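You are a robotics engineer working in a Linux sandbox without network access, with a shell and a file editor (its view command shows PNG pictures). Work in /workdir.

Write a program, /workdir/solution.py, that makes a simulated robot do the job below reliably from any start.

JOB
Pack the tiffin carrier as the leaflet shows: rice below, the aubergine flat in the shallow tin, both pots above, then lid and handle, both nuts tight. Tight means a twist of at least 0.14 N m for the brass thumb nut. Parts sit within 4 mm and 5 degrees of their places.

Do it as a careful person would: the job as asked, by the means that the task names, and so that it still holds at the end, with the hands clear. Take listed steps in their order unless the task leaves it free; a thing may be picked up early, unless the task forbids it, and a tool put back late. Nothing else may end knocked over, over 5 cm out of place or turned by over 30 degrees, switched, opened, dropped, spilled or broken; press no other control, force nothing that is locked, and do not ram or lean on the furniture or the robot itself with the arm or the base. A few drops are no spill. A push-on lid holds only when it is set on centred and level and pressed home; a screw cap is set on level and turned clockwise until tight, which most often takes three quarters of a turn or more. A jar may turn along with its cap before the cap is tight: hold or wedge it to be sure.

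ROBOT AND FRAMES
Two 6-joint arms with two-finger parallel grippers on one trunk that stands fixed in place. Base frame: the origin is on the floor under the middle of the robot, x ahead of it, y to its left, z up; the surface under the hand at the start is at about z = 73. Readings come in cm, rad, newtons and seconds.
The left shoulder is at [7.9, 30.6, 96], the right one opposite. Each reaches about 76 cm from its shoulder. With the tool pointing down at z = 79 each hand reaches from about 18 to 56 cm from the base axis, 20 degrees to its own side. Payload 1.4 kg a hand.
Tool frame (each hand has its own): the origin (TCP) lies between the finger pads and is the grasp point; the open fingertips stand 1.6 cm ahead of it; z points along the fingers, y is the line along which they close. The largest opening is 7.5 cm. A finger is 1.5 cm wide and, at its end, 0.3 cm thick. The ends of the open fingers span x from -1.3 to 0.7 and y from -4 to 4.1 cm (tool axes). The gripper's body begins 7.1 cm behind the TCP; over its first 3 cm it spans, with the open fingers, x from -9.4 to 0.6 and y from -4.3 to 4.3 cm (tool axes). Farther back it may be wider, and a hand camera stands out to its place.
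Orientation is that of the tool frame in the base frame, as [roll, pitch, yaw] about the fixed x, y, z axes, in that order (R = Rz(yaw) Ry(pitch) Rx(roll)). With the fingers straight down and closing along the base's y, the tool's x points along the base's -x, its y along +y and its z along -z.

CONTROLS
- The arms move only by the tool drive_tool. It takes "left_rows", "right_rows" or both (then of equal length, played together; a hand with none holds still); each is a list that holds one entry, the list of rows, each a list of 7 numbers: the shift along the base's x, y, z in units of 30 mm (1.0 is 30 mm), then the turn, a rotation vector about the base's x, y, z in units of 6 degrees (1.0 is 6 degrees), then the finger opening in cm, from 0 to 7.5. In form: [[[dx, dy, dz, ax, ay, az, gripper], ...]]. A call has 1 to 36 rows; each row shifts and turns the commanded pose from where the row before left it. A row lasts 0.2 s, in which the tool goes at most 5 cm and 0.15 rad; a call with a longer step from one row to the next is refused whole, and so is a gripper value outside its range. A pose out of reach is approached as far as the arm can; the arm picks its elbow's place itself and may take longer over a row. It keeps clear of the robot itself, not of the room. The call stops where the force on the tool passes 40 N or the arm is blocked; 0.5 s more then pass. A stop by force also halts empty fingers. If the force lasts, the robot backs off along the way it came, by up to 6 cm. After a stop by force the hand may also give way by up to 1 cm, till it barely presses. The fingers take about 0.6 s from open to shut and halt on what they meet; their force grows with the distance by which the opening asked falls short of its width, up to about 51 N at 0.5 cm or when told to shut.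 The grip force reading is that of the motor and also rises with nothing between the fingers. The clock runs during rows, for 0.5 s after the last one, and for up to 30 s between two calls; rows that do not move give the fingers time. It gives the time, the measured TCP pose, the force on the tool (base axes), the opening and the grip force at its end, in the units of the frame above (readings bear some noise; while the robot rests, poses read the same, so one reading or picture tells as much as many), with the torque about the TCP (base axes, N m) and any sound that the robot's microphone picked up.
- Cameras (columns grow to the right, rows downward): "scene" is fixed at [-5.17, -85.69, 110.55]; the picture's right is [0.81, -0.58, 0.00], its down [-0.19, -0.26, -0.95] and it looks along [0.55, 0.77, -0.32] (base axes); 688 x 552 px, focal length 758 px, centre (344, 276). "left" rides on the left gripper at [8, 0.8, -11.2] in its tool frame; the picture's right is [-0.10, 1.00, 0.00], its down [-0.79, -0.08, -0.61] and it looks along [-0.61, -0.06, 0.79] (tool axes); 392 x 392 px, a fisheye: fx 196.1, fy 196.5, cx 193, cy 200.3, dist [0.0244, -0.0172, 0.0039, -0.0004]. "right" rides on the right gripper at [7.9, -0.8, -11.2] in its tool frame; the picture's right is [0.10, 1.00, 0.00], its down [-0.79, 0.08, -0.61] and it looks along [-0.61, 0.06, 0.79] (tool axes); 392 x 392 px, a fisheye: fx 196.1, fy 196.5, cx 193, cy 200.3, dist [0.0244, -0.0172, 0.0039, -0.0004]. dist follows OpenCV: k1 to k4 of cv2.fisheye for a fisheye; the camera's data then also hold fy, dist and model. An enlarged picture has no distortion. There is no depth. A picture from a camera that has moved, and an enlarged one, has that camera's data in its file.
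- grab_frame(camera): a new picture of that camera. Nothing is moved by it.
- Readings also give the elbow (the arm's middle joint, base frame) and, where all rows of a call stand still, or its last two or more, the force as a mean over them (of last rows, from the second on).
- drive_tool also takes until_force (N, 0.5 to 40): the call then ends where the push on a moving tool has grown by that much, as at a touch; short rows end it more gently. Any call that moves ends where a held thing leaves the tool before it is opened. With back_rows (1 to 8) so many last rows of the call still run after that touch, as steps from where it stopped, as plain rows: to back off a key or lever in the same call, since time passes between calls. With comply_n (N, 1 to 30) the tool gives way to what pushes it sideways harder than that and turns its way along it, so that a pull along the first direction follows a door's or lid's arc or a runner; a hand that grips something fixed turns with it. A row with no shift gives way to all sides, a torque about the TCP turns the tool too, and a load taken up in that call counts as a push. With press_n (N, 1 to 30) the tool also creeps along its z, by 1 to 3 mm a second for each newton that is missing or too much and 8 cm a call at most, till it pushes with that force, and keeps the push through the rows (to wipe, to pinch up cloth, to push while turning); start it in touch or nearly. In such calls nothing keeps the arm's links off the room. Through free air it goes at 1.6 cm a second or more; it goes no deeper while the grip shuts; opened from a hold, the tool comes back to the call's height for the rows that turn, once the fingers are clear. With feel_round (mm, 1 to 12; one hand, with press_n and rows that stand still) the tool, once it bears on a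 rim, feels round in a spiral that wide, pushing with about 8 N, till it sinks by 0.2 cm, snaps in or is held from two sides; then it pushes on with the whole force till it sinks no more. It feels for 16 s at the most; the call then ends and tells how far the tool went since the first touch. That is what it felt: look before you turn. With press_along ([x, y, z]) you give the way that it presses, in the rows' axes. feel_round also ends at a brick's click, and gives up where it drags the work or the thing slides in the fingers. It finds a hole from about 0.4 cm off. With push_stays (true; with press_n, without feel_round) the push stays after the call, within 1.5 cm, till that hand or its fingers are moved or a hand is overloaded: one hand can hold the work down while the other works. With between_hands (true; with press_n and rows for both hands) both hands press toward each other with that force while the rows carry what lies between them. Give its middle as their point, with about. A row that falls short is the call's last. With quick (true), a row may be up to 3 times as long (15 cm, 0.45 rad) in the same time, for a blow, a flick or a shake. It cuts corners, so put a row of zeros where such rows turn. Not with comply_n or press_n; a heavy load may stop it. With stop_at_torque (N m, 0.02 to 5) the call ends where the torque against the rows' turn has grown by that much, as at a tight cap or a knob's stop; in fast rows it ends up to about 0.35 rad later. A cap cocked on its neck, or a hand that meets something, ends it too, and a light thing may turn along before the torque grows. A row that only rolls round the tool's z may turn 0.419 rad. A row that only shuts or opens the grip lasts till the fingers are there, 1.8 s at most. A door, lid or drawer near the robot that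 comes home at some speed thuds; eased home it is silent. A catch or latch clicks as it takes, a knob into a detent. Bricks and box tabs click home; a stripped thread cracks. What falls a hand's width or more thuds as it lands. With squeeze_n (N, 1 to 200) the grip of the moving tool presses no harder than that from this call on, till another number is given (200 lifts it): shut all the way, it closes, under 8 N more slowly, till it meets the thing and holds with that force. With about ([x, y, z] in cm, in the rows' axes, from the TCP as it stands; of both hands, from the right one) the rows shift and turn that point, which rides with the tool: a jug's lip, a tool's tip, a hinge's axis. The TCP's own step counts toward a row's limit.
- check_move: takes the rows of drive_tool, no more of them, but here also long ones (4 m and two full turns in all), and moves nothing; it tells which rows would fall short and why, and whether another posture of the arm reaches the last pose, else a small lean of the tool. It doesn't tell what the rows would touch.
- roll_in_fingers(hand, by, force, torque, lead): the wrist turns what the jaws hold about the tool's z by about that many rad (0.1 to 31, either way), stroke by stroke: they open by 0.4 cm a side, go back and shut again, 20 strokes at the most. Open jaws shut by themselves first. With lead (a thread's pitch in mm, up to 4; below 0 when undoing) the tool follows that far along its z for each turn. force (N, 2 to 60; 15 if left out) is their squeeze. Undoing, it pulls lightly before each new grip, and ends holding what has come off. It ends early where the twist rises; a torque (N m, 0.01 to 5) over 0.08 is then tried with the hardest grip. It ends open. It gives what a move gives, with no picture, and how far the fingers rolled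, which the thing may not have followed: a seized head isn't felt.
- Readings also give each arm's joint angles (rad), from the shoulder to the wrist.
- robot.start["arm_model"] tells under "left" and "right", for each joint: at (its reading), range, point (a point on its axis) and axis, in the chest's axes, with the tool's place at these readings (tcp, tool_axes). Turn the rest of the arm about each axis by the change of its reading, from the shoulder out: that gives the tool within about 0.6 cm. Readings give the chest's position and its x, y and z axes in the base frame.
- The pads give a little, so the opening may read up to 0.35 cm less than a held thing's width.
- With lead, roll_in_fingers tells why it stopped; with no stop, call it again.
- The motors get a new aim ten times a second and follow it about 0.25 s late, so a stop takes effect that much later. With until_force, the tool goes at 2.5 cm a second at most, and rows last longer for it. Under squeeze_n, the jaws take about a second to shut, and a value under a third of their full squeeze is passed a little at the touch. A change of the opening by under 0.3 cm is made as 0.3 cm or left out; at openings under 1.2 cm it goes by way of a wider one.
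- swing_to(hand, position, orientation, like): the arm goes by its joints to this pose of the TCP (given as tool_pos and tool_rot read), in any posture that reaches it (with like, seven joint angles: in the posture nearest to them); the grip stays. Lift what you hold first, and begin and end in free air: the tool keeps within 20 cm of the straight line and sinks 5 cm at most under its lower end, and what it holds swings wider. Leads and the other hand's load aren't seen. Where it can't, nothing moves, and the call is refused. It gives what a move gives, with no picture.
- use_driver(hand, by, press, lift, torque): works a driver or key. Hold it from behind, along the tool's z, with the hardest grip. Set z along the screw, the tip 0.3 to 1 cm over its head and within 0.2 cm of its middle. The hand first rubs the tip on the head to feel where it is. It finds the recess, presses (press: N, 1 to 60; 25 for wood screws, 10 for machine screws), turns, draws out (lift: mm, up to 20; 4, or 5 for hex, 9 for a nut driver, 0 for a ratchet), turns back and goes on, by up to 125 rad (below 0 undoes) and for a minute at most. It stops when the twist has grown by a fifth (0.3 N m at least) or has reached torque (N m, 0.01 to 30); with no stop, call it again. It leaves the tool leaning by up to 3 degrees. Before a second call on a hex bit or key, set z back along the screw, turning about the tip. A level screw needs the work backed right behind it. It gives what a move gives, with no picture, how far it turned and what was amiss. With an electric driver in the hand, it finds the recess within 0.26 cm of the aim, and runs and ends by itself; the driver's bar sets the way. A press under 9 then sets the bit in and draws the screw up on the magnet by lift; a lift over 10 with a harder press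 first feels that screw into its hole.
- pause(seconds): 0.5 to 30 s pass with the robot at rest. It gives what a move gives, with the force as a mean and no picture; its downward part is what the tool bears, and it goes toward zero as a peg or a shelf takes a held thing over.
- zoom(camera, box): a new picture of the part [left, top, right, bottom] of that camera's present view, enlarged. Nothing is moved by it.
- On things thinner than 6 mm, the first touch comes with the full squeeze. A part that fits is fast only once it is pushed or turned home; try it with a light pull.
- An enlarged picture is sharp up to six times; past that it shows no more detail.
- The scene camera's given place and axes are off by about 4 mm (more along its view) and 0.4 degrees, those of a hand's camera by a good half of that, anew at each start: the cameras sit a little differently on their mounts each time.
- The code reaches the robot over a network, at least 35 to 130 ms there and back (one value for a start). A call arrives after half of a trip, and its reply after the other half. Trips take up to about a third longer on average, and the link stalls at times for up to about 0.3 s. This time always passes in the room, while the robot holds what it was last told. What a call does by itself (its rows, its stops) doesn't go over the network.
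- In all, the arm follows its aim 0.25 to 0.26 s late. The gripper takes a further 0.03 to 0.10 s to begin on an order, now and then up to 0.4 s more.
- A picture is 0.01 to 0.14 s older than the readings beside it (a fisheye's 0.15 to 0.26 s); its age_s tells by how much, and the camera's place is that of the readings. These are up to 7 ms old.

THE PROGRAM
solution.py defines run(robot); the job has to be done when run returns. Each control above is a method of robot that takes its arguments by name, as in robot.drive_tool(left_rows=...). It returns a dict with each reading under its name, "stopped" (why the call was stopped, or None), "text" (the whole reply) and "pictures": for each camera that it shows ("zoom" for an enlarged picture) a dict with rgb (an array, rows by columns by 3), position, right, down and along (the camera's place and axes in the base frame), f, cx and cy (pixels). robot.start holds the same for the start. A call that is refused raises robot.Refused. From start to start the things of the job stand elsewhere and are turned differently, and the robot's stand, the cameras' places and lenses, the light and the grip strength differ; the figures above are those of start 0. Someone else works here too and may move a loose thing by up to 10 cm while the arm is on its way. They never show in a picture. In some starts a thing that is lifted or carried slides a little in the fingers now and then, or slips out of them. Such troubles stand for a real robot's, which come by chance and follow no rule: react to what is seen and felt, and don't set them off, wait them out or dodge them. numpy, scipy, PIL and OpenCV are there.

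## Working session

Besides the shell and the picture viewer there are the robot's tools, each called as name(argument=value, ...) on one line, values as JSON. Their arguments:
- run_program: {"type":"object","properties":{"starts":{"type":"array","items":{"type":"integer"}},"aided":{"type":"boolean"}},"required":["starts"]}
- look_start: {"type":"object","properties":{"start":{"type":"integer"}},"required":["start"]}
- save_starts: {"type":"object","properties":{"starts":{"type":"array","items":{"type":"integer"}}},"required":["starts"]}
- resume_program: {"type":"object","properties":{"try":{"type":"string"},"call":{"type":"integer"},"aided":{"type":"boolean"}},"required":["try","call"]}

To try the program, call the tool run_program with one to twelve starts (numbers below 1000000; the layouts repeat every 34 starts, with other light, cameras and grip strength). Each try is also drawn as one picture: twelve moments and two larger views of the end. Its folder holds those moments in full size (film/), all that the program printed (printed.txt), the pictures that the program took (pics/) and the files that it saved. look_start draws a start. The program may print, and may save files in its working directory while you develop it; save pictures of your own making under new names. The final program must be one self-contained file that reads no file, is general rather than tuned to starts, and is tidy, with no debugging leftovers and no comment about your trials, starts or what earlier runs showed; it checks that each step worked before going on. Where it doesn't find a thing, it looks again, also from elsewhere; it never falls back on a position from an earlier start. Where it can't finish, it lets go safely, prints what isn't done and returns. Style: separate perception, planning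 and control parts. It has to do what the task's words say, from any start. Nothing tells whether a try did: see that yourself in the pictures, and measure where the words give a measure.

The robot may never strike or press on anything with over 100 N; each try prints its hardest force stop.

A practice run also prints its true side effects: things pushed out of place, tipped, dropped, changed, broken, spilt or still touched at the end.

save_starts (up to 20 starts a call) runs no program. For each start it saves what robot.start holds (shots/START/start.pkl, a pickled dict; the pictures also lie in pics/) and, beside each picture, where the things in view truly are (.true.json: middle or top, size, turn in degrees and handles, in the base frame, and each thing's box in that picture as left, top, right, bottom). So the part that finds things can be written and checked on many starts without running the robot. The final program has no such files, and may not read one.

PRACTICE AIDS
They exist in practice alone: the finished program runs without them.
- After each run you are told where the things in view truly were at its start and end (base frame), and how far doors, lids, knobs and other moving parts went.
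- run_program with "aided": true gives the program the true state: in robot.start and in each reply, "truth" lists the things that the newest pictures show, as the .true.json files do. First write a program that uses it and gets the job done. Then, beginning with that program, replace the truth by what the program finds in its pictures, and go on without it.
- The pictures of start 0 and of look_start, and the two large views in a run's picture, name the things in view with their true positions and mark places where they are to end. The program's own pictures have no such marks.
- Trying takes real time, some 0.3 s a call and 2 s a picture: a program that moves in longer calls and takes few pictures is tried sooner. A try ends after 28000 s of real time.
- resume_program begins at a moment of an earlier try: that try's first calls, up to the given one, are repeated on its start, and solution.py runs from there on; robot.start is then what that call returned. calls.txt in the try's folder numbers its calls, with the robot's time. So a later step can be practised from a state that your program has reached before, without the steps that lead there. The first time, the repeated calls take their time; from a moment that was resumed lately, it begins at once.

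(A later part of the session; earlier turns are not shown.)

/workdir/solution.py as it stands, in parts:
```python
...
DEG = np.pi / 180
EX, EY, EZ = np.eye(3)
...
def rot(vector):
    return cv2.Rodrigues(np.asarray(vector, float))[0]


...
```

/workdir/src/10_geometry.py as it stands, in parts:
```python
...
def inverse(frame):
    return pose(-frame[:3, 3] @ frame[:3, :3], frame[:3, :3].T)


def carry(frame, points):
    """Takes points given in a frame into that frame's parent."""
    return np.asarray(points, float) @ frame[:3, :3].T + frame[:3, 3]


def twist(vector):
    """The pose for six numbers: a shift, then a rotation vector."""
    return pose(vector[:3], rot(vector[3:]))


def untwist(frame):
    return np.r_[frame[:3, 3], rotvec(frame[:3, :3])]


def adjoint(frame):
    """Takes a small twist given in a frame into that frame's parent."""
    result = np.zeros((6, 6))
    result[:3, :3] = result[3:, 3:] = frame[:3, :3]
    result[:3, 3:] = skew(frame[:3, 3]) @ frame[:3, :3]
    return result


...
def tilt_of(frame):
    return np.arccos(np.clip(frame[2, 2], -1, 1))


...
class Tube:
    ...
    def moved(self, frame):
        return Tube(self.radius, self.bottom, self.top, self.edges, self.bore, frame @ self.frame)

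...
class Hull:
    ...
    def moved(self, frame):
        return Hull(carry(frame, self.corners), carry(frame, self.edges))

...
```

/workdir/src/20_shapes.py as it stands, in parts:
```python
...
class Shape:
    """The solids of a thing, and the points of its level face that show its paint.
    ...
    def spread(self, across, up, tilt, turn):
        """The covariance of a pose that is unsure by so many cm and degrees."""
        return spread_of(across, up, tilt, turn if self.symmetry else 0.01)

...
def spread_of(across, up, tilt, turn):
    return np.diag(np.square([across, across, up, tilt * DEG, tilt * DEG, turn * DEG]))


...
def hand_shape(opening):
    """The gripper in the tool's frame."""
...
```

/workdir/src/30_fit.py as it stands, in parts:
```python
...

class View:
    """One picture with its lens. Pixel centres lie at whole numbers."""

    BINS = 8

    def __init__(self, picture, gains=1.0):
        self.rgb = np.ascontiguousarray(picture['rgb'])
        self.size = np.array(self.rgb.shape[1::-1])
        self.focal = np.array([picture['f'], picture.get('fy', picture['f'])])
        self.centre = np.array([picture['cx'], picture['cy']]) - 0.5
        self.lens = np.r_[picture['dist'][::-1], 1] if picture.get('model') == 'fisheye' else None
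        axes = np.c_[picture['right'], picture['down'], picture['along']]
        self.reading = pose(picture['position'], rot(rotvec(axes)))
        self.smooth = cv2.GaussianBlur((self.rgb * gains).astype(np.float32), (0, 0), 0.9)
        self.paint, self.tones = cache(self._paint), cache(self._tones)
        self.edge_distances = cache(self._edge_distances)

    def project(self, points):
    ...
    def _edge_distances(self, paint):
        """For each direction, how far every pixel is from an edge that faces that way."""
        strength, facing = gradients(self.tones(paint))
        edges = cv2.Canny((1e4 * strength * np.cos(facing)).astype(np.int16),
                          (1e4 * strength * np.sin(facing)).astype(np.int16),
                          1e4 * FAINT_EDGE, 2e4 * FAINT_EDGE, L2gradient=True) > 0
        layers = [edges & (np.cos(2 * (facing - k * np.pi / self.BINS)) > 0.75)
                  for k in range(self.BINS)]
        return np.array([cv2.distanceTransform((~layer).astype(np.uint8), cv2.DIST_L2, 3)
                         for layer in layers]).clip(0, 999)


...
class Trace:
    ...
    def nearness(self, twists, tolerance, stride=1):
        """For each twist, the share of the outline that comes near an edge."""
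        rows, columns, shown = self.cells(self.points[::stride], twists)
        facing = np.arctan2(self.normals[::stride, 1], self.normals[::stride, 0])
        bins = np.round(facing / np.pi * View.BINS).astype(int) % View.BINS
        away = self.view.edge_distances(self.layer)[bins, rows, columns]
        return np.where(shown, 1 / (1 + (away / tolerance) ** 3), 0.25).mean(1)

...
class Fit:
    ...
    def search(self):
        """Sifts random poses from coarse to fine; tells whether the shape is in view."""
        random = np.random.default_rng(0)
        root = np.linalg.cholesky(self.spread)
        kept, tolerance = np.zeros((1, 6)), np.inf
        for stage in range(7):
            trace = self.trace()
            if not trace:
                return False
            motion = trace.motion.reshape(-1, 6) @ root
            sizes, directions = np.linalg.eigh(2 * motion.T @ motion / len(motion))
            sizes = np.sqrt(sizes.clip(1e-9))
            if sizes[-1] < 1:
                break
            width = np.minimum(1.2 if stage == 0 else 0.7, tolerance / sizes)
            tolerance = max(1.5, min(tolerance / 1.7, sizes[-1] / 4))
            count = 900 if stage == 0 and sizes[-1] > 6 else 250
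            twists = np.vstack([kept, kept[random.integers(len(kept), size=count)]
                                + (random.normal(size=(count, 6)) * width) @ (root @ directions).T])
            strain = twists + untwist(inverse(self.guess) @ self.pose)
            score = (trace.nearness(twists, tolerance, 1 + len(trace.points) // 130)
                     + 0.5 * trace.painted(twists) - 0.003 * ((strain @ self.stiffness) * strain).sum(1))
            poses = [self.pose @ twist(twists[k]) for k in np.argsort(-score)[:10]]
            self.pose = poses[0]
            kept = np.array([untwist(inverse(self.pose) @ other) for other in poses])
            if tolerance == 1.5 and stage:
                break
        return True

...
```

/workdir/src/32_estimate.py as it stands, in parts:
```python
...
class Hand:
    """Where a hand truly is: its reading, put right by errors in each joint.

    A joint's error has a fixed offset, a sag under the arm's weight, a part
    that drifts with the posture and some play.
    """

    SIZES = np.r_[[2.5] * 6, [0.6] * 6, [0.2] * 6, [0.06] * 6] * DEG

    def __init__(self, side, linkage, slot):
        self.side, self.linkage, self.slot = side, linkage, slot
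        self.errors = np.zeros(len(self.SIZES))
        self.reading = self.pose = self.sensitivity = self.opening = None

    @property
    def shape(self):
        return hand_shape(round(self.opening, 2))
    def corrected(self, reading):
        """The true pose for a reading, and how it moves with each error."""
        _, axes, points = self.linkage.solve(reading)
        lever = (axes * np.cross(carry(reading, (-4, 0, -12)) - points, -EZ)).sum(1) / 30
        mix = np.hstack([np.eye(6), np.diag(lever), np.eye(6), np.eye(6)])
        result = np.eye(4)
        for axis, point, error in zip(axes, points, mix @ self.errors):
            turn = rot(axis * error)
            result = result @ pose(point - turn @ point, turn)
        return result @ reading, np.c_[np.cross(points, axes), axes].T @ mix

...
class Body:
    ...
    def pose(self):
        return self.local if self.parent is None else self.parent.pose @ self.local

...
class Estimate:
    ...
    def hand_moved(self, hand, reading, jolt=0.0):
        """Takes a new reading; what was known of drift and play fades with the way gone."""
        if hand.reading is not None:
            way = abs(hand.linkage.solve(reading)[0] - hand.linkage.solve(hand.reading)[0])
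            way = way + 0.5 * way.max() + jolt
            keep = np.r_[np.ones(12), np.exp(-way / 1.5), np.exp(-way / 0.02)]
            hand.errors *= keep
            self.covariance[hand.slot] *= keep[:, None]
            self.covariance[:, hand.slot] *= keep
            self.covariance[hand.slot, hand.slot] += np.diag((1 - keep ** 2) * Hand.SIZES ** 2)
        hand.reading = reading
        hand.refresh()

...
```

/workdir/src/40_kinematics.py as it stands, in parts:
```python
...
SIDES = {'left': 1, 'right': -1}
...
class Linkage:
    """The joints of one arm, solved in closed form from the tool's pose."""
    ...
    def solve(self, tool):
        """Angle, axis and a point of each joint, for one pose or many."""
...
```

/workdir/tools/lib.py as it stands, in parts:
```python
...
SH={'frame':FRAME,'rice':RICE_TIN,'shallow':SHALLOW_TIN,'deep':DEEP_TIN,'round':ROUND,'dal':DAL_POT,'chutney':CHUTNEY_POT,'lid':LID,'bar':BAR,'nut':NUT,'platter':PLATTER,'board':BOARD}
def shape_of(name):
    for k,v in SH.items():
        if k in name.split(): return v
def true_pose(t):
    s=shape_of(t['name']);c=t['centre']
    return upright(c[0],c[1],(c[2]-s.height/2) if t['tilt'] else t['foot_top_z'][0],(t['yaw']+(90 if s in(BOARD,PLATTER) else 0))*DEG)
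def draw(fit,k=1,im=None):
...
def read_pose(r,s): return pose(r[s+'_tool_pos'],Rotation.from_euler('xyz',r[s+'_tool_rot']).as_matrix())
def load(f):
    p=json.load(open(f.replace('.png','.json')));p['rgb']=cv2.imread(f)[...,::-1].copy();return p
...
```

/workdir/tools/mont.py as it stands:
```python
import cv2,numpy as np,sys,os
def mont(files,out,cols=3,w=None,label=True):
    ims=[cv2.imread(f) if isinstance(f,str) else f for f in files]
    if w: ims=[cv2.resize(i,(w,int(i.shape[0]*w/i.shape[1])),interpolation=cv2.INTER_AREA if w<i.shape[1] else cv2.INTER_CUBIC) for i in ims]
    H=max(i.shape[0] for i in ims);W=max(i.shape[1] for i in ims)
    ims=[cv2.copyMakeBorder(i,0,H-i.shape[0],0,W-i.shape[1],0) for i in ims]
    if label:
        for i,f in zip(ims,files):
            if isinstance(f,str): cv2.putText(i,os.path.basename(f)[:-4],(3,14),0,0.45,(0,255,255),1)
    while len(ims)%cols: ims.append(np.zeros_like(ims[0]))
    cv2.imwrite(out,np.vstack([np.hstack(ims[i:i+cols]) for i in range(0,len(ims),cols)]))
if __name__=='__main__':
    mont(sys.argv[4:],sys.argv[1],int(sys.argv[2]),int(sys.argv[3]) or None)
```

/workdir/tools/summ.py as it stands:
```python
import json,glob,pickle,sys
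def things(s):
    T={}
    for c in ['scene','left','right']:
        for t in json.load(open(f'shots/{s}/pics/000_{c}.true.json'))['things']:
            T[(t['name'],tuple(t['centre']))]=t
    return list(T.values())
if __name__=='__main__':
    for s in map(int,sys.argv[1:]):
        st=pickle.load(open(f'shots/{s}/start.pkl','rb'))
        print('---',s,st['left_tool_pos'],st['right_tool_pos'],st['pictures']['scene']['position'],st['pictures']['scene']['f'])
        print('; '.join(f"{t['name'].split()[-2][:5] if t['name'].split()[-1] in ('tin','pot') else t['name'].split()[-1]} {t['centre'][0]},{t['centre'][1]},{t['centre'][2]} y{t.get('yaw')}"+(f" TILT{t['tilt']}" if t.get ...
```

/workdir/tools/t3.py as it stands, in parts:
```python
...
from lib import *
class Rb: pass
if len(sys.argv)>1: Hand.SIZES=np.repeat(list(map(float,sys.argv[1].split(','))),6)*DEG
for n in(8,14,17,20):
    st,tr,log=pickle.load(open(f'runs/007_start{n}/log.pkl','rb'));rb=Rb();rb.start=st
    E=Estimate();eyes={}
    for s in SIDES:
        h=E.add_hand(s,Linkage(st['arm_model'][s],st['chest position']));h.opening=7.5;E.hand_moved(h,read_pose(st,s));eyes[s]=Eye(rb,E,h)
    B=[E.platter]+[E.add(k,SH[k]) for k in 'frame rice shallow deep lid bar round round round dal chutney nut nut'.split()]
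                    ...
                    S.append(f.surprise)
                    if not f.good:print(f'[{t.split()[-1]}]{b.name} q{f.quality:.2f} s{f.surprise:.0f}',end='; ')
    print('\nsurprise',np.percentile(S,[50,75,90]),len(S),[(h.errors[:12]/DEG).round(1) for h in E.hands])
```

```bash
cd /workdir; cat > tools/t4.py <<'E'
# true camera pose per fisheye picture from the known things
from lib import *
from summ import things
out={};ims=[]
for n in map(int,sys.argv[2:]):
    if n in(8,14,17,20): st,tr,log=pickle.load(open(f'runs/007_start{n}/log.pkl','rb'));log=[(s,r,p) for s,t,r,p in log if p.get('model')=='fisheye']
    else: st,log=pickle.load(open(f'runs/006_start{n}/log.pkl','rb'));tr=things(n)
    tr=[t for t in tr if shape_of(t['name']) and not t['tilt'] and shape_of(t['name']).paint not in COLOURED]
    poses=[true_pose(t) for t in tr];shs=[shape_of(t['name']) for t in tr];V=[View(p) for s,r,p in log];C=[None]*len(V);Q=[0]*len(V);I=[0]*len(V)
    for rep in range(3):
        acc=[[np.linalg.inv(spread_of(.04,.01,.01,.4)),np.zeros(6)] for t in tr]
        for k,((s,r,p),v) in enumerate(zip(log,V)):
            H=read_pose(r,s);M=inverse(v.reading)@H;sc=[(hand_shape(r[s+'_grip_width']),M,.4)]
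            world=Shape([so.moved(inverse(H)@po) for sh,po in zip(shs,poses) for so in sh.solids],40,10)
            if rep==0:
                b=Shape([so.moved(inverse(H)@po) for sh,po in zip(shs,poses) for so in sh.solids[:1]],40,10)
                f=max([Fit(v,b,M@twist(np.random.normal(size=6)*[.4,.4,.4,.03,.03,.03]*(j>0)),spread_of(.8,.8,3,3),sc) for j in range(3)],key=lambda f:f.quality);C[k]=f.pose
            f=Fit(v,world,C[k],spread_of(.3,.3,.7,.7),sc);C[k]=f.pose;Q[k]=f.quality;I[k]=f.information
            cam=H@inverse(f.pose)
            if rep==2 and k in(0,3,len(V)//2+3):ims.append(draw(f))
            if rep<2 and f.quality>.5:
                for j,(sh,po) in enumerate(zip(shs,poses)):
                    g=Fit(v,sh,inverse(cam)@po,sh.spread(.05,.01,.01,.4),sc+[(a,inverse(cam)@b,0) for a,b in zip(shs,poses) if a not in(sh,BOARD)])
                    acc[j][0]+=g.information;acc[j][1]+=g.information@untwist(inverse(g.guess)@g.pose)+g.pull
        if rep<2: poses=[po@twist(np.linalg.solve(*a)) for po,a in zip(poses,acc)]
    print(n,np.round(Q,2).tolist())
    out[n]=(st,[(s,read_pose(r,s),v.reading,read_pose(r,s)@inverse(c),q,i,r[s+'_joint angles']) for (s,r,p),v,c,q,i in zip(log,V,C,Q,I)])
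pickle.dump(out,open(f'/tmp/cams{sys.argv[1]}.pkl','wb'));mont(ims,f'pics/m{sys.argv[1]}.jpg',4)
E
(timeout 550 python3 tools/t4.py a 8 20 0 4 & timeout 550 python3 tools/t4.py b 14 17 16 25; wait)
```

```text
8 [0.74, 0.79, 0.79, 0.77, 0.79, 0.78, 0.74, 0.81, 0.75, 0.8, 0.8, 0.69, 0.77, 0.83, 0.76, 0.83, 0.79, 0.74, 0.74, 0.74, 0.8, 0.72, 0.64, 0.73, 0.8]
20 [0.71, 0.76, 0.8, 0.77, 0.79, 0.77, 0.83, 0.8, 0.73, 0.78, 0.83, 0.73, 0.81, 0.88, 0.77, 0.86, 0.79, 0.76, 0.76, 0.8, 0.7, 0.88, 0.85, 0.86]
0 [0.91, 0.79, 0.81, 0.73, 0.83, 0.8, 0.8, 0.77, 0.73, 0.79, 0.79, 0.79, 0.76, 0.79, 0.79, 0.71, 0.76, 0.76, 0.77, 0.74, 0.85, 0.8, 0.7, 0.74, 0.8, 0.85, 0.76, 0.8, 0.82, 0.83, 0.76, 0.86, 0.77, 0.73, 0.75, 0.73, 0.76, 0.75, 0.79, 0.8, 0.79, 0.76, 0.81, 0.78, 0.81, 0.82, 0.73, 0.81, 0.81, 0.82, 0.77, 0.76, 0.71, 0.78, 0.82, 0.76, 0.74, 0.81, 0.74, 0.81]
4 [0.76, 0.67, 0.71, 0.67, 0.73, 0.69, 0.74, 0.77, 0.73, 0.7, 0.72, 0.73, 0.7, 0.74, 0.7, 0.7, 0.76, 0.76, 0.71, 0.76, 0.72, 0.81, 0.78, 0.72, 0.78, 0.74, 0.7, 0.75, 0.74, 0.74, 0.68, 0.67, 0.77, 0.78, 0.8, 0.72, 0.79, 0.85, 0.85, 0.79, 0.82, 0.77, 0.74, 0.71, 0.76, 0.72, 0.66, 0.76, 0.8, 0.78, 0.77, 0.74, 0.68, 0.69, 0.71, 0.8, 0.66, 0.89, 0.81, 0.82]bash:  2122 Killed                     timeout 550 python3 tools/t4.py b 14 17 16 25
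```

View /workdir/pics/ma.jpg

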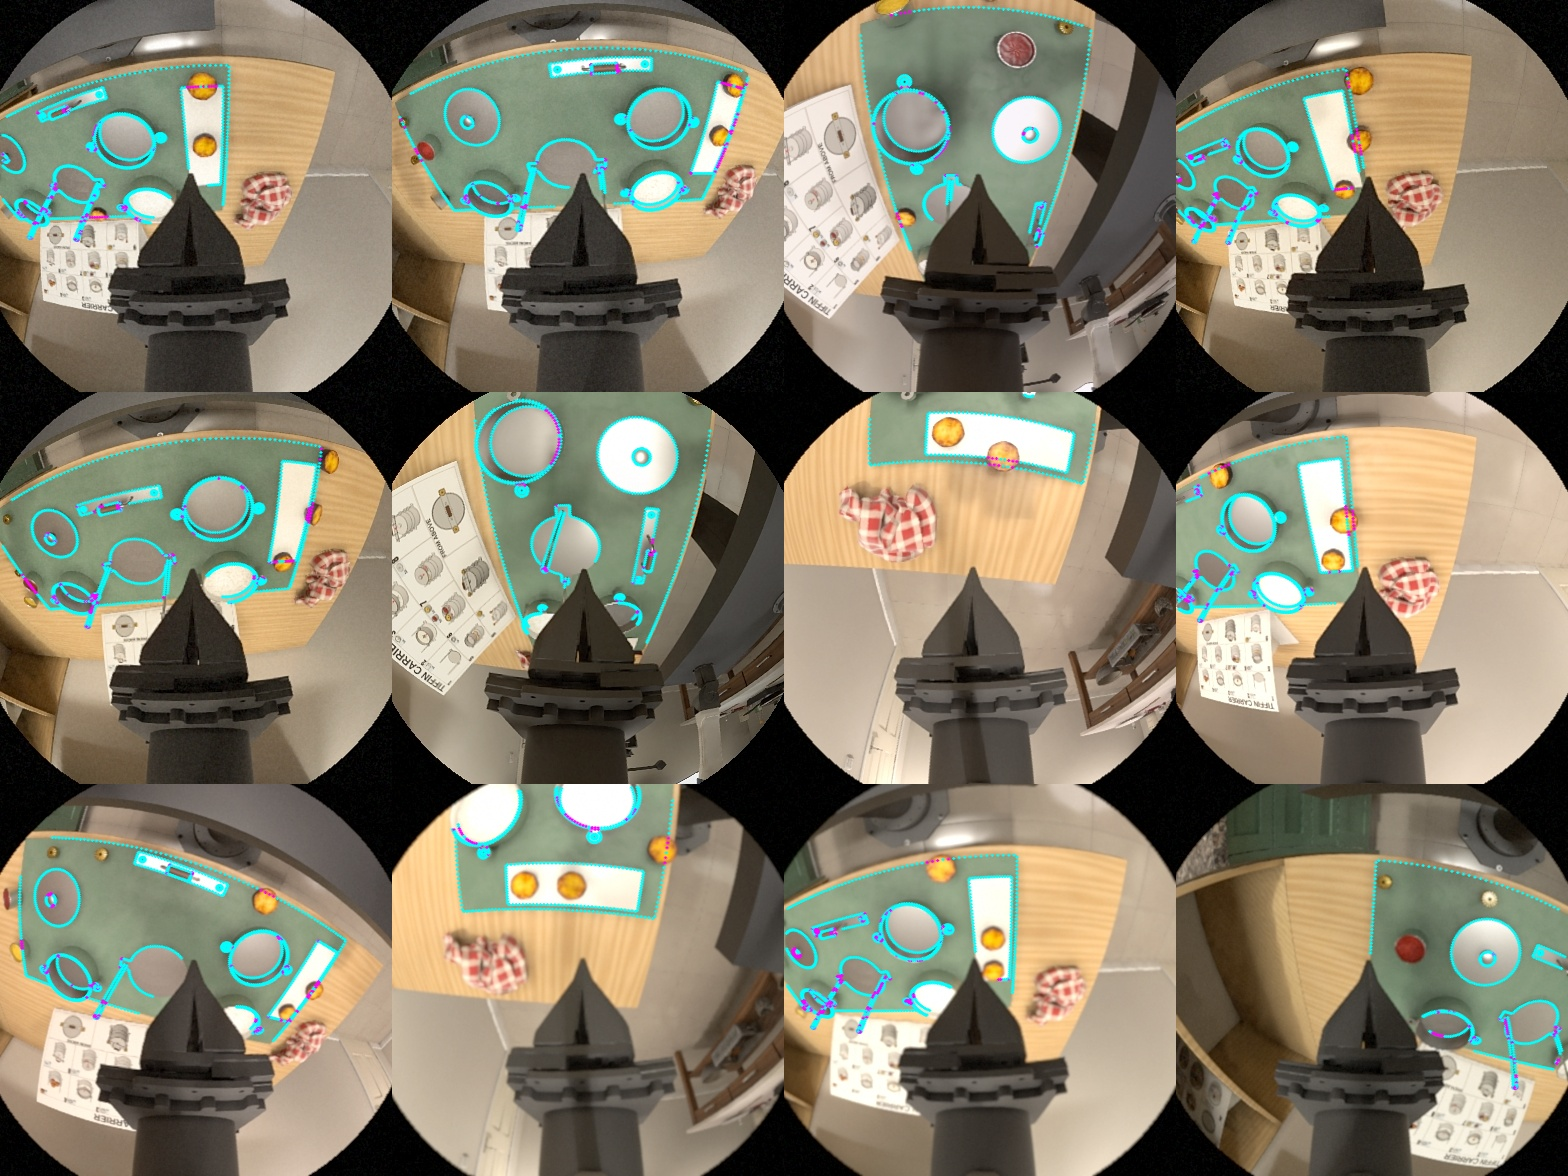

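```bash
cd /workdir; free -m; cat /sys/fs/cgroup/memory.max 2>/dev/null; cat > tools/t5.py <<'E'
from lib import *
from scipy.optimize import least_squares
D=pickle.load(open('/tmp/camsa.pkl','rb'))
def model(K,H,Cr,x,feat):
    ang,axes,pts=K.solve(H);lever=(axes*np.cross(carry(H,(-4,0,-12))-pts,-EZ)).sum(1)/30
    e=x[:6]+x[18:24]*lever+x[24:30]*feat[0]+x[30:36]*(ang-feat[1])+x[36:42]*np.tanh(lever*30)
    R=np.eye(4)
    for a,p,d in zip(axes,pts,e):t=rot(a*d);R=R@pose(p-t@p,t)
    B=pose(K.base);return B@twist(x[12:18])@inverse(B)@R@Cr@twist(x[6:12])
sig=np.r_[[3*DEG]*6,[.25]*3,[.3*DEG]*3,[.5]*3,[1*DEG]*3,[3*DEG]*6,[1*DEG]*6,[2*DEG]*6,[1*DEG]*6]
for n,(st,L) in D.items():
  for s in SIDES:
    K=Linkage(st['arm_model'][s],st['chest position']);l=[x for x in L if x[0]==s]
    A=np.array([K.solve(read_pose(st,s))[0]]+[K.solve(x[1])[0] for x in l]);sg=np.tanh(np.diff(A,axis=0)*50)
    print(n,s)
    for name,on in dict(off=[0,1],sag=[0,1,3],base=[0,1,2,3],play=[0,1,3,4],gain=[0,1,3,5],gplay=[0,1,3,6],all=range(7)).items():
        m=np.repeat(np.isin(range(7),on),6)
        def res(x,raw=False):
            r=[]
            for k,(_,H,Cr,Ct,q,I,j) in enumerate(l):
                M=inverse(Cr)@H;d=untwist(inverse(model(K,H,Cr,x*m*sig,(sg[k],A.mean(0)))@M)@Ct@M)
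                r.append(d if raw else np.linalg.solve(np.linalg.cholesky(np.linalg.inv(I+np.eye(6))+spread_of(.05,.05,.1,.1)),d))
            return np.array(r) if raw else np.r_[np.ravel(r),x]
        x=np.zeros(42)
        for _ in range(2):
            r0=res(x);J=np.array([(res(x+1e-3*e)-r0)/1e-3 if on_ else np.r_[0*r0[:-42],e] for e,on_ in zip(np.eye(42),m)]).T;x=x-np.linalg.lstsq(J,r0,rcond=None)[0]
        r=res(x,True);y=x*sig
        print(f'  {name:5s} rms',np.sqrt((r[:,:3]**2).mean(0)),np.sqrt((r[:,3:]**2).mean(0))/DEG,*([] if name!='all' else ['\n    off',(y[:6]/DEG).round(1),'base',y[12:15],y[15:18]/DEG,'sag',(y[18:24]/DEG).round(1),'\n    play',y[24:30]/DEG,'gain',y[30:36]/DEG,'gplay',y[36:]/DEG]))
E
timeout 550 python3 tools/t5.py
```

```text
               total        used        free      shared  buff/cache   available
Mem:            3984         338        3394          13         469        3645
Swap:              0           0           0
8 left
  off   rms [0.13 0.2  0.12] [0.18 0.25 0.26]
  sag   rms [0.14 0.19 0.07] [0.15 0.26 0.26]
  base  rms [0.07 0.07 0.04] [0.18 0.15 0.26]
  play  rms [0.14 0.19 0.07] [0.16 0.25 0.22]
  gain  rms [0.1  0.11 0.06] [0.12 0.23 0.27]
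  gplay rms [0.14 0.19 0.08] [0.16 0.26 0.26]
  all   rms [0.05 0.05 0.05] [0.11 0.08 0.18] 
    off [-0.5 -0.6  0.7  1.4 -1.3 -2.3] base [ 0.63  0.08 -0.28] [ 0.09 -0.3  -0.06] sag [ 0.   0.3 -0.5  0.5 -0.1 -0. ] 
    play [-0.06 -0.01  0.08  0.08 -0.05 -0.07] gain [-0.04 -0.34 -0.33 -0.97 -4.23 -0.18] gplay [-0.   -0.07  0.07  0.37 -0.41 -0.14]
8 right
  off   rms [0.46 0.62 0.43] [0.42 0.39 0.17]
  sag   rms [0.45 0.62 0.33] [0.28 0.53 0.15]
  base  rms [0.08 0.06 0.09] [0.16 0.21 0.12]
  play  rms [0.44 0.6  0.34] [0.31 0.53 0.22]
  gain  rms [0.36 0.36 0.27] [0.27 0.54 0.58]
  gplay rms [0.45 0.62 0.32] [0.26 0.54 0.14]
  all   rms [0.06 0.06 0.06] [0.11 0.16 0.11] 
    off [-0.2  3.5 -2.2  4.2 -1.  -0.5] base [ 1.96 -0.28 -0.29] [-0.19 -0.75 -0.02] sag [-0.  -2.4  3.5 -2.1  0.1 -0.1] 
    play [-0.03  0.06  0.08  0.17 -0.01 -0.03] gain [ 0.03  1.72 -0.09 -1.07 -0.18 -0.04] gplay [-0.    0.39 -0.24  0.36  0.07 -0.24]
20 left
  off   rms [0.12 0.12 0.14] [0.21 0.4  0.12]
  sag   rms [0.11 0.12 0.15] [0.2  0.41 0.12]
  base  rms [0.08 0.05 0.09] [0.17 0.32 0.12]
  play  rms [0.11 0.11 0.15] [0.21 0.36 0.11]
  gain  rms [0.08 0.08 0.15] [0.18 0.4  0.17]
  gplay rms [0.11 0.12 0.14] [0.19 0.41 0.12]
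  all   rms [0.09 0.05 0.08] [0.14 0.25 0.1 ] 
    off [-0.4  1.9  0.3 -0.3 -0.5  1.2] base [ 0.18 -0.12  0.18] [ 0.38 -0.8  -0.05] sag [ 0.  -1.2  0.3  2.3  0.2 -0. ] 
    play [-0.02  0.08  0.02  0.2   0.05 -0.03] gain [-0.09  0.75 -0.13 -0.72 -1.13 -0.05] gplay [-0.    0.21  0.03  0.23  0.05 -0.11]
20 right
  off   rms [0.09 0.09 0.11] [0.31 0.32 0.15]
  sag   rms [0.09 0.09 0.11] [0.3  0.31 0.15]
  base  rms [0.05 0.05 0.06] [0.13 0.15 0.15]
  play  rms [0.08 0.09 0.11] [0.28 0.29 0.12]
  gain  rms [0.09 0.06 0.1 ] [0.3  0.28 0.13]
  gplay rms [0.09 0.09 0.11] [0.3  0.29 0.15]
  all   rms [0.05 0.03 0.06] [0.11 0.15 0.1 ] 
    off [-0.5  0.  -0.2 -0.4 -1.7  0.3] base [-0.16 -0.21 -0.13] [-0.18 -0.87 -0.05] sag [-0.   0.6  0.4  0.6  0.1 -0. ] 
    play [-0.05 -0.06 -0.03  0.01 -0.03 -0.1 ] gain [ 0.12 -0.03  0.33  0.27 -0.15 -0.04] gplay [ 0.    0.   -0.02 -0.02  0.12 -0.13]
0 left
  off   rms [0.16 0.17 0.18] [0.38 0.34 0.23]
  sag   rms [0.16 0.14 0.16] [0.36 0.36 0.23]
  base  rms [0.08 0.07 0.1 ] [0.2  0.23 0.22]
  play  rms [0.16 0.12 0.16] [0.34 0.35 0.18]
  gain  rms [0.14 0.11 0.16] [0.35 0.36 0.24]
  gplay rms [0.16 0.14 0.16] [0.35 0.36 0.23]
  all   rms [0.08 0.06 0.1 ] [0.16 0.22 0.16] 
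    off [-0.1  1.   0.  -1.4 -0.3  0.5] base [-0.61 -0.05  0.3 ] [ 0.12 -1.11 -0.01] sag [-0.   0.2 -0.3  1.9 -1.8  0. ] 
    play [-0.01 -0.04 -0.06 -0.01 -0.14 -0.14] gain [-0.12  0.05  0.19  0.04 -0.55 -0.03] gplay [0.   0.12 0.   0.1  0.03 0.03]
0 right
  off   rms [0.28 0.25 0.23] [0.36 0.29 0.29]
  sag   rms [0.27 0.23 0.13] [0.35 0.25 0.29]
  base  rms [0.07 0.08 0.08] [0.2  0.18 0.27]
  play  rms [0.26 0.21 0.12] [0.33 0.24 0.29]
  gain  rms [0.18 0.16 0.12] [0.34 0.29 0.41]
  gplay rms [0.27 0.22 0.12] [0.35 0.26 0.29]
  all   rms [0.07 0.08 0.07] [0.17 0.16 0.24] 
    off [ 0.   1.6 -0.3  1.7 -0.3  0. ] base [ 0.98 -0.21  0.17] [-0.1  -1.02  0.01] sag [ 0.  -0.6  1.1  1.4  0.   0.1] 
    play [-0.03 -0.04  0.03 -0.03 -0.07 -0.12] gain [ 0.15  0.56  0.1   0.31  0.23 -0.02] gplay [-0.    0.18 -0.04  0.1   0.22  0.34]
4 left
  off   rms [0.16 0.18 0.15] [0.54 0.33 0.46]
  sag   rms [0.16 0.16 0.16] [0.45 0.32 0.46]
  base  rms [0.13 0.14 0.14] [0.36 0.31 0.46]
  play  rms [0.14 0.15 0.16] [0.43 0.31 0.37]
  gain  rms [0.16 0.17 0.16] [0.45 0.32 0.42]
  gplay rms [0.16 0.14 0.16] [0.4  0.3  0.44]
  all   rms [0.12 0.11 0.12] [0.32 0.27 0.34] 
    off [-0.1  0.9 -0.7 -0.6  1.5  2.8] base [-0.24  0.27  0.35] [ 0.12 -0.92 -0.01] sag [-0.   0.3  0.8 17.1  0.  -0.7] 
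    play [-0.1  -0.04  0.03 -0.02 -0.19 -0.18] gain [-0.33 -0.17  0.19 -0.24 -0.07 -0.06] gplay [ 0.    0.09 -0.08 -0.64  0.28 -2.46]
4 right
  off   rms [0.17 0.1  0.13] [0.3  0.35 0.28]
  sag   rms [0.18 0.1  0.13] [0.27 0.34 0.28]
  base  rms [0.16 0.11 0.13] [0.27 0.33 0.28]
  play  rms [0.16 0.1  0.13] [0.27 0.34 0.26]
  gain  rms [0.16 0.09 0.12] [0.28 0.34 0.28]
  gplay rms [0.18 0.1  0.12] [0.27 0.33 0.28]
  all   rms [0.14 0.1  0.12] [0.25 0.32 0.24] 
    off [ 0.1 -1.   1.1  0.5  1.2  1.2] base [0.1  0.22 0.02] [-0.02 -0.21  0.01] sag [ 0.   1.2 -1.7  6.3 -0.1 -0. ] 
    play [-0.05 -0.02  0.03 -0.06 -0.11 -0.13] gain [ 0.26 -0.16  0.52  0.63 -0.12  0.03] gplay [-0.   -0.11  0.13 -0.13  0.05 -0.13]
```

```bash
cd /workdir; python3 - <<'E'
s=open('src/32_estimate.py').read()
s=s.replace('''    """Where a hand truly is: its reading, put right by errors in each joint.
''','''    """Where a hand truly is: its reading, put right by errors of the shoulder and joints.
''').replace('''    SIZES = np.r_[[2.5] * 6, [0.6] * 6, [0.2] * 6, [0.06] * 6] * DEG
''','''    DRIFT = np.array([0.1, 0.12, 0.15, 0.25, 0.25, 0.25]) * DEG
    SIZES = np.r_[1.0, 0.5, 0.5, np.repeat([0.6, 2.2, 2.2, 1.2, 1.2], 3) * DEG, DRIFT, DRIFT / 2]
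''').replace('''        result = np.eye(4)
        for axis, point, error in zip(axes, points, mix @ self.errors):''','''        shoulder = pose(self.linkage.base)
        result = shoulder @ twist(self.errors[:6]) @ inverse(shoulder)
        for axis, point, error in zip(axes, points, mix @ self.errors[6:]):''').replace("return result @ reading, np.c_[np.cross(points, axes), axes].T @ mix","return result @ reading, np.c_[adjoint(shoulder), np.c_[np.cross(points, axes), axes].T @ mix]").replace("np.ones(12)","np.ones(18)")
open('src/32_estimate.py','w').write(s)
s=open('src/30_fit.py').read()
s=s.replace('''        self.paint, self.tones = cache(self._paint), cache(self._tones)
        self.edge_distances = cache(self._edge_distances)
''','''        self.layers = {}
''')
for m in('paint','tones','edge_distances'):s=s.replace(f'    def _{m}(',f'    @kept\n    def {m}(')
s=s.replace('class View:','''def kept(method):
    """Makes a view work out a layer only once."""
    def recall(view, paint):
        if (method, paint) not in view.layers:
            view.layers[method, paint] = method(view, paint)
        return view.layers[method, paint]
    return recall


class View:''').replace("for layer in layers]).clip(0, 999)","for layer in layers]).clip(0, 999).astype(np.float16)").replace("[bins, rows, columns]\n","[bins, rows, columns].astype(float)\n")
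s=s.replace("kept, tolerance = np","elite, tolerance = np").replace("np.vstack([kept, kept[random.integers(len(kept), size=count)]","np.vstack([elite, elite[random.integers(len(elite), size=count)]").replace("kept = np.array([untw","elite = np.array([untw")
open('src/30_fit.py','w').write(s)
s=open('tools/t3.py').read()
s=s.replace("if not f.good:print(f'[{t.split()[-1]}]{b.name} q{f.quality:.2f} s{f.surprise:.0f}',end='; ')","if not f.good and b.shape is shape_of(t):print(f'[{t.split()[-1]}]{b.name} q{f.quality:.2f} s{f.surprise:.0f}',end='; ')").replace(",[(h.errors[:12]/DEG).round(1) for h in E.hands]","")
s=s.replace("class Rb: pass","""class Rb: pass
_r=Eye.recognise
def rec(self,view,shape,place,floor=None):
    f,fl=_r(self,view,shape,place,floor)
    if f and os.environ.get('V'):print(f"<{[k for k in SH if SH[k] is shape][0]} {place[0,3]:.0f},{place[1,3]:.0f} q{f.quality:.2f} p{f.painted:.2f} s{f.surprise:.0f} t{tilt_of(self.camera.pose@f.pose)/DEG:.0f}>",end='')
    return f,fl
Eye.recognise=rec""")
open('tools/t3.py','w').write(s)
E
V=1 timeout 500 python3 tools/t3.py
```

```text
B q0.70 s1; <round 26,41 q0.85 p1.00 s25 t13><dal 25,42 q0.45 p0.38 s5 t29><chutney 25,42 q0.46 p0.00 s3 t21><round 37,41 q0.82 p1.00 s34 t2><platter 36,41 q0.64 p0.68 s4 t0><dal 36,41 q0.43 p0.60 s15 t29><chutney 36,41 q0.43 p0.00 s2 t1><round 56,11 q0.73 p0.67 s23 t5><dal 54,13 q0.52 p0.64 s6 t16><chutney 54,13 q0.56 p0.00 s29 t41><lid 35,26 q0.51 p1.00 s3 t1><frame 36,25 q0.28 p1.00 s5 t1><shallow 34,28 q0.50 p0.29 s17 t3><rice 33,29 q0.45 p0.45 s4 t0><deep 33,29 q0.43 p0.22 s5 t1><bar 35,26 q0.30 p0.89 s2 t1><platter 36,41 q0.55 p0.67 s4 t0><lid 45,9 q0.59 p0.97 s1 t1><frame 45,9 q0.67 p0.99 s13 t2><shallow 43,11 q0.50 p0.23 s6 t1><rice 41,12 q0.31 p0.62 s5 t1><bar 25,16 q0.82 p1.00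 s4 t1><lid 54,27 q0.44 p1.00 s7 t1><frame 55,27 q0.47 p1.00 s7 t1><rice 50,29 q0.51 p1.00 s5 t0><shallow 52,28 q0.52 p0.00 s7 t1><deep 50,29 q0.55 p0.00 s6 t1><platter 64,10 q0.50 p0.96 s1 t0>B q0.66 s11; <platter 47,42 q0.57 p0.47 s3 t1><platter 64,10 q0.54 p0.98 s3 t0><round 56,11 q0.93 p0.95 s24 t4><dal 55,13 q0.50 p0.59 s12 t12><chutney 55,13 q0.48 p0.03 s13 t36><nut 55,10 q0.56 p1.00 s2 t35>B q0.81 s4; <nut 56,12 q0.56 p1.00 s1 t0><round 56,12 q0.74 p0.93 s2 t0><dal 55,12 q0.65 p0.95 s2 t28><chutney 54,12 q0.49 p1.00 s17 t60>B q0.64 s12; <chutney 35,-20 q0.78 p0.99 s48 t5><dal 35,-21 q0.84 p0.00 s7 t6><round 36,-22 q0.64 p0.00 s1 t1><nut 28,-26 q0.57 p1.00 s2 t92><nut 38,-28 q0.56 p0.88 s2 t33><round 38,-28 q0.39 p0.27 s4 t7><lid 53,-13 q0.63 p1.00 s2 t1><frame 54,-13 q0.36 p1.00 s13 t2><shallow 51,-11 q0.58 p0.56 s3 t1><rice 50,-10 q0.42 p0.54 s3 t1><deep 50,-10 q0.42 p0.43 s3 t1>B q0.73 s8; B q0.79 s6; <lid 54,-10 q0.64 p1.00 s3 t1><frame 54,-9 q0.42 p1.00 s4 t1><shallow 52,-12 q0.60 p0.52 s10 t2><rice 50,-14 q0.46 p0.60 s7 t2><deep 50,-14 q0.46 p0.36 s7 t2>B q0.76 s14; <deep 51,-13 q0.71 p0.58 s3 t1><rice 51,-13 q0.70 p0.42 s5 t1><shallow 52,-11 q0.52 p0.58 s5 t1><frame 53,-8 q0.24 p1.00 s18 t3><lid 54,-7 q0.23 p1.00 s13 t0><round 54,-33 q0.67 p1.00 s3 t35><dal 53,-33 q0.70 p1.00 s14 t34><chutney 53,-33 q0.60 p0.00 s8 t27><deep 51,-13 q0.71 p0.58 s4 t1><rice 51,-13 q0.70 p0.41 s5 t1><shallow 52,-11 q0.52 p0.59 s5 t1><frame 53,-8 q0.24 p1.00 s17 t3><lid 54,-7 q0.24 p1.00 s13 t0>B q0.82 s7; B q0.72 s8; B q0.75 s4; <rice 52,-13 q0.67 p0.51 s3 t0><deep 52,-13 q0.77 p0.41 s9 t1><shallow 52,-12 q0.59 p0.35 s27 t3><lid 52,-11 q0.34 p0.94 s3 t1><frame 53,-11 q0.24 p0.95 s6 t1><rice 52,-13 q0.67 p0.51 s3 t0><deep 52,-13 q0.77 p0.41 s9 t1><shallow 52,-12 q0.59 p0.35 s27 t3><lid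 52,-11 q0.34 p0.94 s3 t1><frame 53,-11 q0.24 p0.95 s6 t1>
zooms 23 t 26
platter 27.4,-32.1,-1.2; frame -0.7,0.5,-0.0; rice -1.0,0.1,-0.0; shallow MISSING; deep MISSING; lid 3.4,36.0,0.1; bar -0.0,0.3,-0.0; round 0.3,-0.1,-1.5 t6/14; round 0.0,-0.0,-1.5 t6/0; round -1.3,0.5,-0.2 t3/0; dal 0.3,-0.2,-1.3 t34/28; chutney 0.2,0.5,-2.4 t4/0; nut -0.4,3.1,0.1 t91/0; nut -1.4,4.0,0.2 t34/90; 
[frame]frame q0.40 s17; [frame]frame q0.30 s6; [tin]rice q0.28 s2; [tin]rice q0.29 s19; [frame]frame q0.13 s3; [frame]frame q0.12 s3; [frame]frame q0.12 s3; [frame]frame q0.11 s1; [frame]frame q0.12 s0; [pot]chutney q0.37 s36; [pot]chutney q0.21 s26; [nut]nut q0.16 s28; [nut]nut q0.26 s17; [nut]nut q0.00 s0; [nut]nut q0.31 s19; 
surprise [ 3.62 10.49 27.92] 116
B q0.81 s0; <platter 33,41 q0.95 p1.00 s0 t0><round 31,47 q0.81 p1.00 s4 t25><dal 30,47 q0.57 p0.23 s5 t6><chutney 30,47 q0.61 p0.03 s5 t6><lid 30,25 q0.64 p1.00 s1 t1><frame 30,24 q0.40 p1.00 s2 t1><shallow 29,25 q0.80 p0.40 s1 t1><rice 29,26 q0.63 p0.78 s18 t2><deep 28,27 q0.65 p0.24 s25 t2><frame 41,7 q0.72 p0.99 s2 t1><lid 40,7 q0.43 p0.99 s1 t0><shallow 39,9 q0.54 p0.32 s2 t1><rice 38,11 q0.37 p0.67 s5 t1><deep 38,11 q0.37 p0.28 s6 t1><nut 49,40 q0.51 p1.00 s4 t38><round 48,40 q0.76 p1.00 s2 t0><dal 47,40 q0.58 p0.64 s4 t19><chutney 47,40 q0.57 p0.00 s1 t25><lid 49,26 q0.44 p1.00 s10 t2><rice 46,27 q0.76 p0.97 s6 t2><frame 50,25 q0.34 p1.00 s1 t1><deep 46,27 q0.67 p0.03 s12 t2><shallow 48,26 q0.45 p0.03 s12 t2><bar 25,7 q0.78 p1.00 s1 t0><round 19,33 q0.70 p0.05 s0 t0><dal 19,34 q0.62 p0.06 s28 t16><chutney 19,34 q0.52 p0.00 s17 t41><round 19,33 q0.70 p0.05 s0 t0><dal 19,34 q0.62 p0.06 s28 t16><chutney 19,34 q0.52 p0.00 s17 t41><nut 19,32 q0.51 p0.67 s2 t30>B q0.95 s2; B q0.88 s5; <round 19,33 q0.78 p0.99 s0 t0><dal 20,32 q0.70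 p0.39 s33 t26><chutney 20,32 q0.68 p0.01 s35 t19>B q0.86 s4; <round 46,-24 q0.62 p0.87 s0 t5><dal 45,-23 q0.70 p0.93 s3 t4><chutney 45,-23 q0.66 p0.00 s2 t1><lid 49,-13 q0.47 p1.00 s0 t0><deep 45,-10 q0.72 p0.68 s3 t1><frame 49,-13 q0.28 p1.00 s3 t1><rice 45,-10 q0.69 p0.32 s2 t1><shallow 47,-11 q0.53 p0.76 s2 t0><nut 37,-27 q0.55 p1.00 s1 t89><chutney 55,48 q0.56 p0.64 s6 t22><round 57,50 q0.65 p0.02 s4 t35><dal 55,48 q0.68 p0.00 s6 t36>B q0.86 s6; <frame 10,6 q0.23 p0.87 s5 t2><deep 14,8 q0.32 p0.86 s7 t2><shallow 12,7 q0.27 p0.91 s6 t1><lid 10,6 q0.32 p0.94 s6 t1><lid 29,-11 q0.90 p1.00 s1 t0><frame 29,-11 q0.33 p0.99 s0 t0><shallow 30,-9 q0.42 p0.20 s3 t1><rice 30,-7 q0.27 p0.53 s5 t1><deep 31,-7 q0.32 p0.20 s6 t1><nut 28,-11 q0.61 p0.00 s6 t0>B q0.88 s3; <chutney 20,-29 q0.65 p0.02 s1 t0><dal 20,-29 q0.65 p0.00 s0 t0><round 20,-29 q0.79 p0.00 s1 t0><nut 40,-34 q0.43 p1.00 s6 t109><nut 38,-27 q0.52 p1.00 s3 t101><round 37,-27 q0.16 p0.03 s1 t0>B q0.91 s2; B q0.85 s3; <chutney 19,-30 q0.72 p1.00 s6 t4><round 18,-30 q0.81 p0.00 s1 t28><dal 19,-30 q0.64 p0.00 s3 t1>B q0.64 s14; B q0.88 s4; 
zooms 20 t 25
platter 0.4,-0.3,-0.0; frame -0.2,-0.5,0.1; rice 0.2,-0.6,-0.0; shallow MISSING; deep -0.6,-0.7,-0.1; lid 0.8,34.9,0.1; bar -0.3,-0.2,0.0; round 0.7,-0.0,-0.1 t21/22; round 0.5,-0.7,0.0; round 0.3,0.0,0.0; dal -1.0,-0.4,0.1 t2/0; chutney -0.9,-0.0,0.0 t5/0; nut -0.7,-0.9,-0.1 t89/0; nut -0.1,0.7,-0.8 t104/0; 
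[nut]nut q0.39 s14; [nut]nut q0.35 s10; [nut]nut q0.18 s13; [pot]chutney q0.41 s1; [nut]nut q0.25 s0; [nut]nut q0.13 s2; 
surprise [ 2.16  6.48 12.09] 80
B q0.65 s0; <round 36,36 q0.69 p1.00 s0 t0><dal 34,36 q0.56 p0.54 s14 t12><platter 37,36 q0.79 p0.64 s1 t1><chutney 34,36 q0.84 p0.00 s64 t26><round 27,39 q0.89 p1.00 s0 t0><dal 27,39 q0.64 p0.42 s20 t13><chutney 27,39 q0.71 p0.02 s16 t19><round 45,36 q0.69 p0.96 s0 t0><dal 43,36 q0.62 p0.56 s6 t16><chutney 43,36 q0.53 p0.00 s4 t18><lid 55,20 q0.60 p1.00 s1 t0><rice 50,22 q0.64 p1.00 s5 t1><frame 55,20 q0.41 p1.00 s4 t1><shallow 52,21 q0.63 p0.00 s8 t1><deep 50,22 q0.56 p0.00 s4 t0><lid 33,21 q0.55 p1.00 s3 t1><frame 33,21 q0.39 p1.00 s2 t1><shallow 32,22 q0.77 p0.48 s3 t1><rice 31,23 q0.57 p0.63 s8 t1><deep 31,23 q0.60 p0.33 s8 t0><platter 37,36 q0.89 p0.94 s1 t1><lid 44,2 q0.52 p0.99 s1 t1><frame 45,2 q0.68 p0.98 s4 t1><shallow 43,4 q0.56 p0.85 s5 t2><deep 41,6 q0.35 p0.67 s17 t2><rice 41,6 q0.38 p0.17 s13 t1><bar 31,-0 q0.83 p0.99 s1 t0>B q0.91 s6; B q0.76 s9; B q0.63 s5; <lid 29,-21 q0.82 p1.00 s2 t1><frame 29,-21 q0.39 p0.98 s11 t2><shallow 28,-18 q0.48 p0.60 s6 t2><deep 28,-17 q0.28 p0.48 s2 t1><rice 28,-17 q0.27 p0.36 s2 t1><lid 56,-21 q0.35 p1.00 s2 t1><deep 51,-18 q0.58 p0.72 s4 t1><frame 56,-21 q0.26 p0.99 s1 t0><shallow 53,-19 q0.49 p0.75 s9 t2><rice 51,-18 q0.56 p0.35 s4 t1><lid 56,-21 q0.35 p1.00 s2 t1><deep 51,-18 q0.58 p0.72 s4 t1><frame 56,-21 q0.26 p0.99 s1 t0><shallow 53,-19 q0.49 p0.75 s9 t2><rice 51,-18 q0.56 p0.35 s4 t1><nut 29,-31 q0.63 p1.00 s5 t92><chutney 57,48 q0.49 p1.00 s8 t60><round 59,50 q0.51 p0.00 s2 t0><dal 57,48 q0.46 p1.00 s21 t74>B q0.76 s2; B q0.77 s9; <chutney 40,-39 q0.74 p0.98 s13 t30><round 41,-38 q0.69 p0.12 s4 t36><dal 40,-39 q0.80 p0.00 s8 t29><lid 56,-15 q0.47 p0.99 s3 t1><shallow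 53,-17 q0.64 p0.84 s8 t1><frame 56,-15 q0.39 p0.98 s21 t1><deep 51,-18 q0.62 p0.69 s2 t1><rice 51,-18 q0.60 p0.25 s2 t0><nut 46,-38 q0.52 p1.00 s3 t103>B q0.83 s4; B q0.87 s4; B q0.60 s10; B q0.78 s6; 
zooms 17 t 24
platter -0.9,-0.9,-0.0; frame -0.4,-0.7,-0.0; rice -0.8,-0.7,-0.1; shallow 20.7,-39.9,0.0; deep MISSING; lid 4.5,40.8,0.1; bar -0.3,-1.0,-0.0; round -0.5,-0.9,-0.6; round -0.8,-0.8,-0.5; round -0.8,-0.8,-0.5; dal MISSING; chutney 0.2,-0.6,-0.0 t29/26; nut 0.3,-1.1,0.0 t94/0; nut -0.2,-0.8,0.4 t117/41; 
[tin]shallow q0.12 s1; [nut]nut q0.41 s1; [pot]chutney q0.38 s8; 
surprise [ 4.08 10.34 20.93] 72
B q0.60 s2; <round 24,37 q0.86 p1.00 s5 t8><dal 24,37 q0.45 p0.35 s5 t35><chutney 24,37 q0.64 p0.01 s47 t15><round 48,30 q0.84 p1.00 s0 t0><dal 47,31 q0.51 p0.59 s9 t12><chutney 47,31 q0.71 p0.00 s51 t42><round 35,36 q0.81 p1.00 s10 t39><dal 34,36 q0.53 p0.27 s9 t39><chutney 34,36 q0.55 p0.01 s7 t38><lid 36,13 q0.60 p1.00 s6 t2><frame 36,13 q0.37 p1.00 s7 t1><rice 34,16 q0.62 p0.66 s9 t1><shallow 35,15 q0.73 p0.44 s15 t2><deep 34,16 q0.63 p0.33 s10 t1><rice 51,18 q0.71 p1.00 s13 t2><lid 55,15 q0.48 p1.00 s9 t1><frame 56,14 q0.35 p1.00 s9 t2><deep 51,18 q0.63 p0.00 s11 t2><shallow 53,16 q0.55 p0.00 s36 t3><bar 18,32 q0.33 p0.78 s3 t1><bar 18,20 q0.40 p1.00 s3 t1><bar 18,11 q0.43 p1.00 s3 t1><platter 65,9 q0.49 p0.95 s1 t0><deep 44,1 q0.52 p0.54 s16 t3><rice 44,1 q0.51 p0.41 s13 t2><shallow 45,-1 q0.50 p0.59 s16 t3><lid 47,-4 q0.26 p1.00 s2 t1><frame 47,-4 q0.65 p1.00 s26 t3><bar 34,28 q0.16 p1.00 s3 t1>B q0.77 s11; <platter 66,8 q0.49 p0.97 s2 t1><bar 62,4 q0.29 p0.36 s4 t1><bar 70,19 q0.21 p0.94 s2 t0>B q0.71 s7; <platter 18,29 q0.46 p0.08 s2 t1><bar 35,28 q0.24 p1.00 s0 t0><bar 20,29 q0.28 p1.00 s2 t1><bar 10,32 q0.34 p0.88 s3 t1>B q0.68 s18; <bar 32,-4 q0.81 p1.00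 s1 t1><nut 27,-32 q0.64 p1.00 s1 t89><deep 53,-23 q0.67 p0.67 s5 t1><shallow 55,-26 q0.43 p0.75 s4 t1><lid 57,-28 q0.27 p1.00 s1 t0><rice 53,-23 q0.60 p0.38 s4 t1><frame 58,-28 q0.24 p1.00 s7 t1><platter 68,-12 q0.46 p0.99 s1 t1>B q0.79 s5; <platter 66,8 q0.54 p0.94 s3 t1>B q0.46 s5; <dal 59,-50 q0.82 p1.00 s1 t1><round 61,-51 q0.61 p0.98 s10 t18><chutney 59,-50 q0.73 p0.00 s4 t17><chutney 50,-41 q0.74 p0.99 s2 t1><round 52,-40 q0.45 p1.00 s4 t49><dal 50,-41 q0.73 p0.00 s5 t1><nut 46,-48 q0.70 p0.90 s0 t0><round 46,-48 q0.38 p0.28 s6 t36>B q0.33 s18; B q0.35 s28; B q0.24 s11; <lid 41,-22 q0.36 p1.00 s2 t1><deep 39,-21 q0.38 p0.59 s12 t2><frame 41,-22 q0.19 p1.00 s3 t1><rice 39,-21 q0.40 p0.42 s16 t2><shallow 40,-22 q0.37 p0.59 s15 t3><deep 40,14 q0.70 p0.57 s18 t3><rice 40,14 q0.71 p0.38 s12 t2><frame 41,18 q0.24 p0.91 s8 t1><shallow 41,16 q0.64 p0.55 s19 t2>B q0.11 s1; 
zooms 33 t 24
platter 29.3,-23.9,-1.2; frame 0.6,-1.3,0.1; rice 0.2,-1.1,-0.1; shallow MISSING; deep 1.0,-1.5,0.0; lid 1.6,33.3,0.1; bar 0.6,-1.4,-0.0; round 0.1,-1.6,-1.2 t5/17; round 1.0,-1.6,-1.7; round 0.3,-1.4,-1.3 t38/34; dal 4.6,-5.4,1.2; chutney 3.9,-4.9,0.0; nut 1.0,-1.5,0.3 t89/0; nut 3.7,-5.4,1.1 t0/12; 
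[frame]frame q0.11 s19; [frame]frame q0.06 s12; [bar]bar q0.23 s14; [bar]bar q0.25 s9; [tin]deep q0.25 s3; [tin]deep q0.21 s3; [nut]nut q0.38 s4; [pot]chutney q0.13 s1; [pot]chutney q0.07 s3; [nut]nut q0.28 s7; [pot]dal q0.17 s6; 
surprise [ 5.85 11.48 23.58] 84
```

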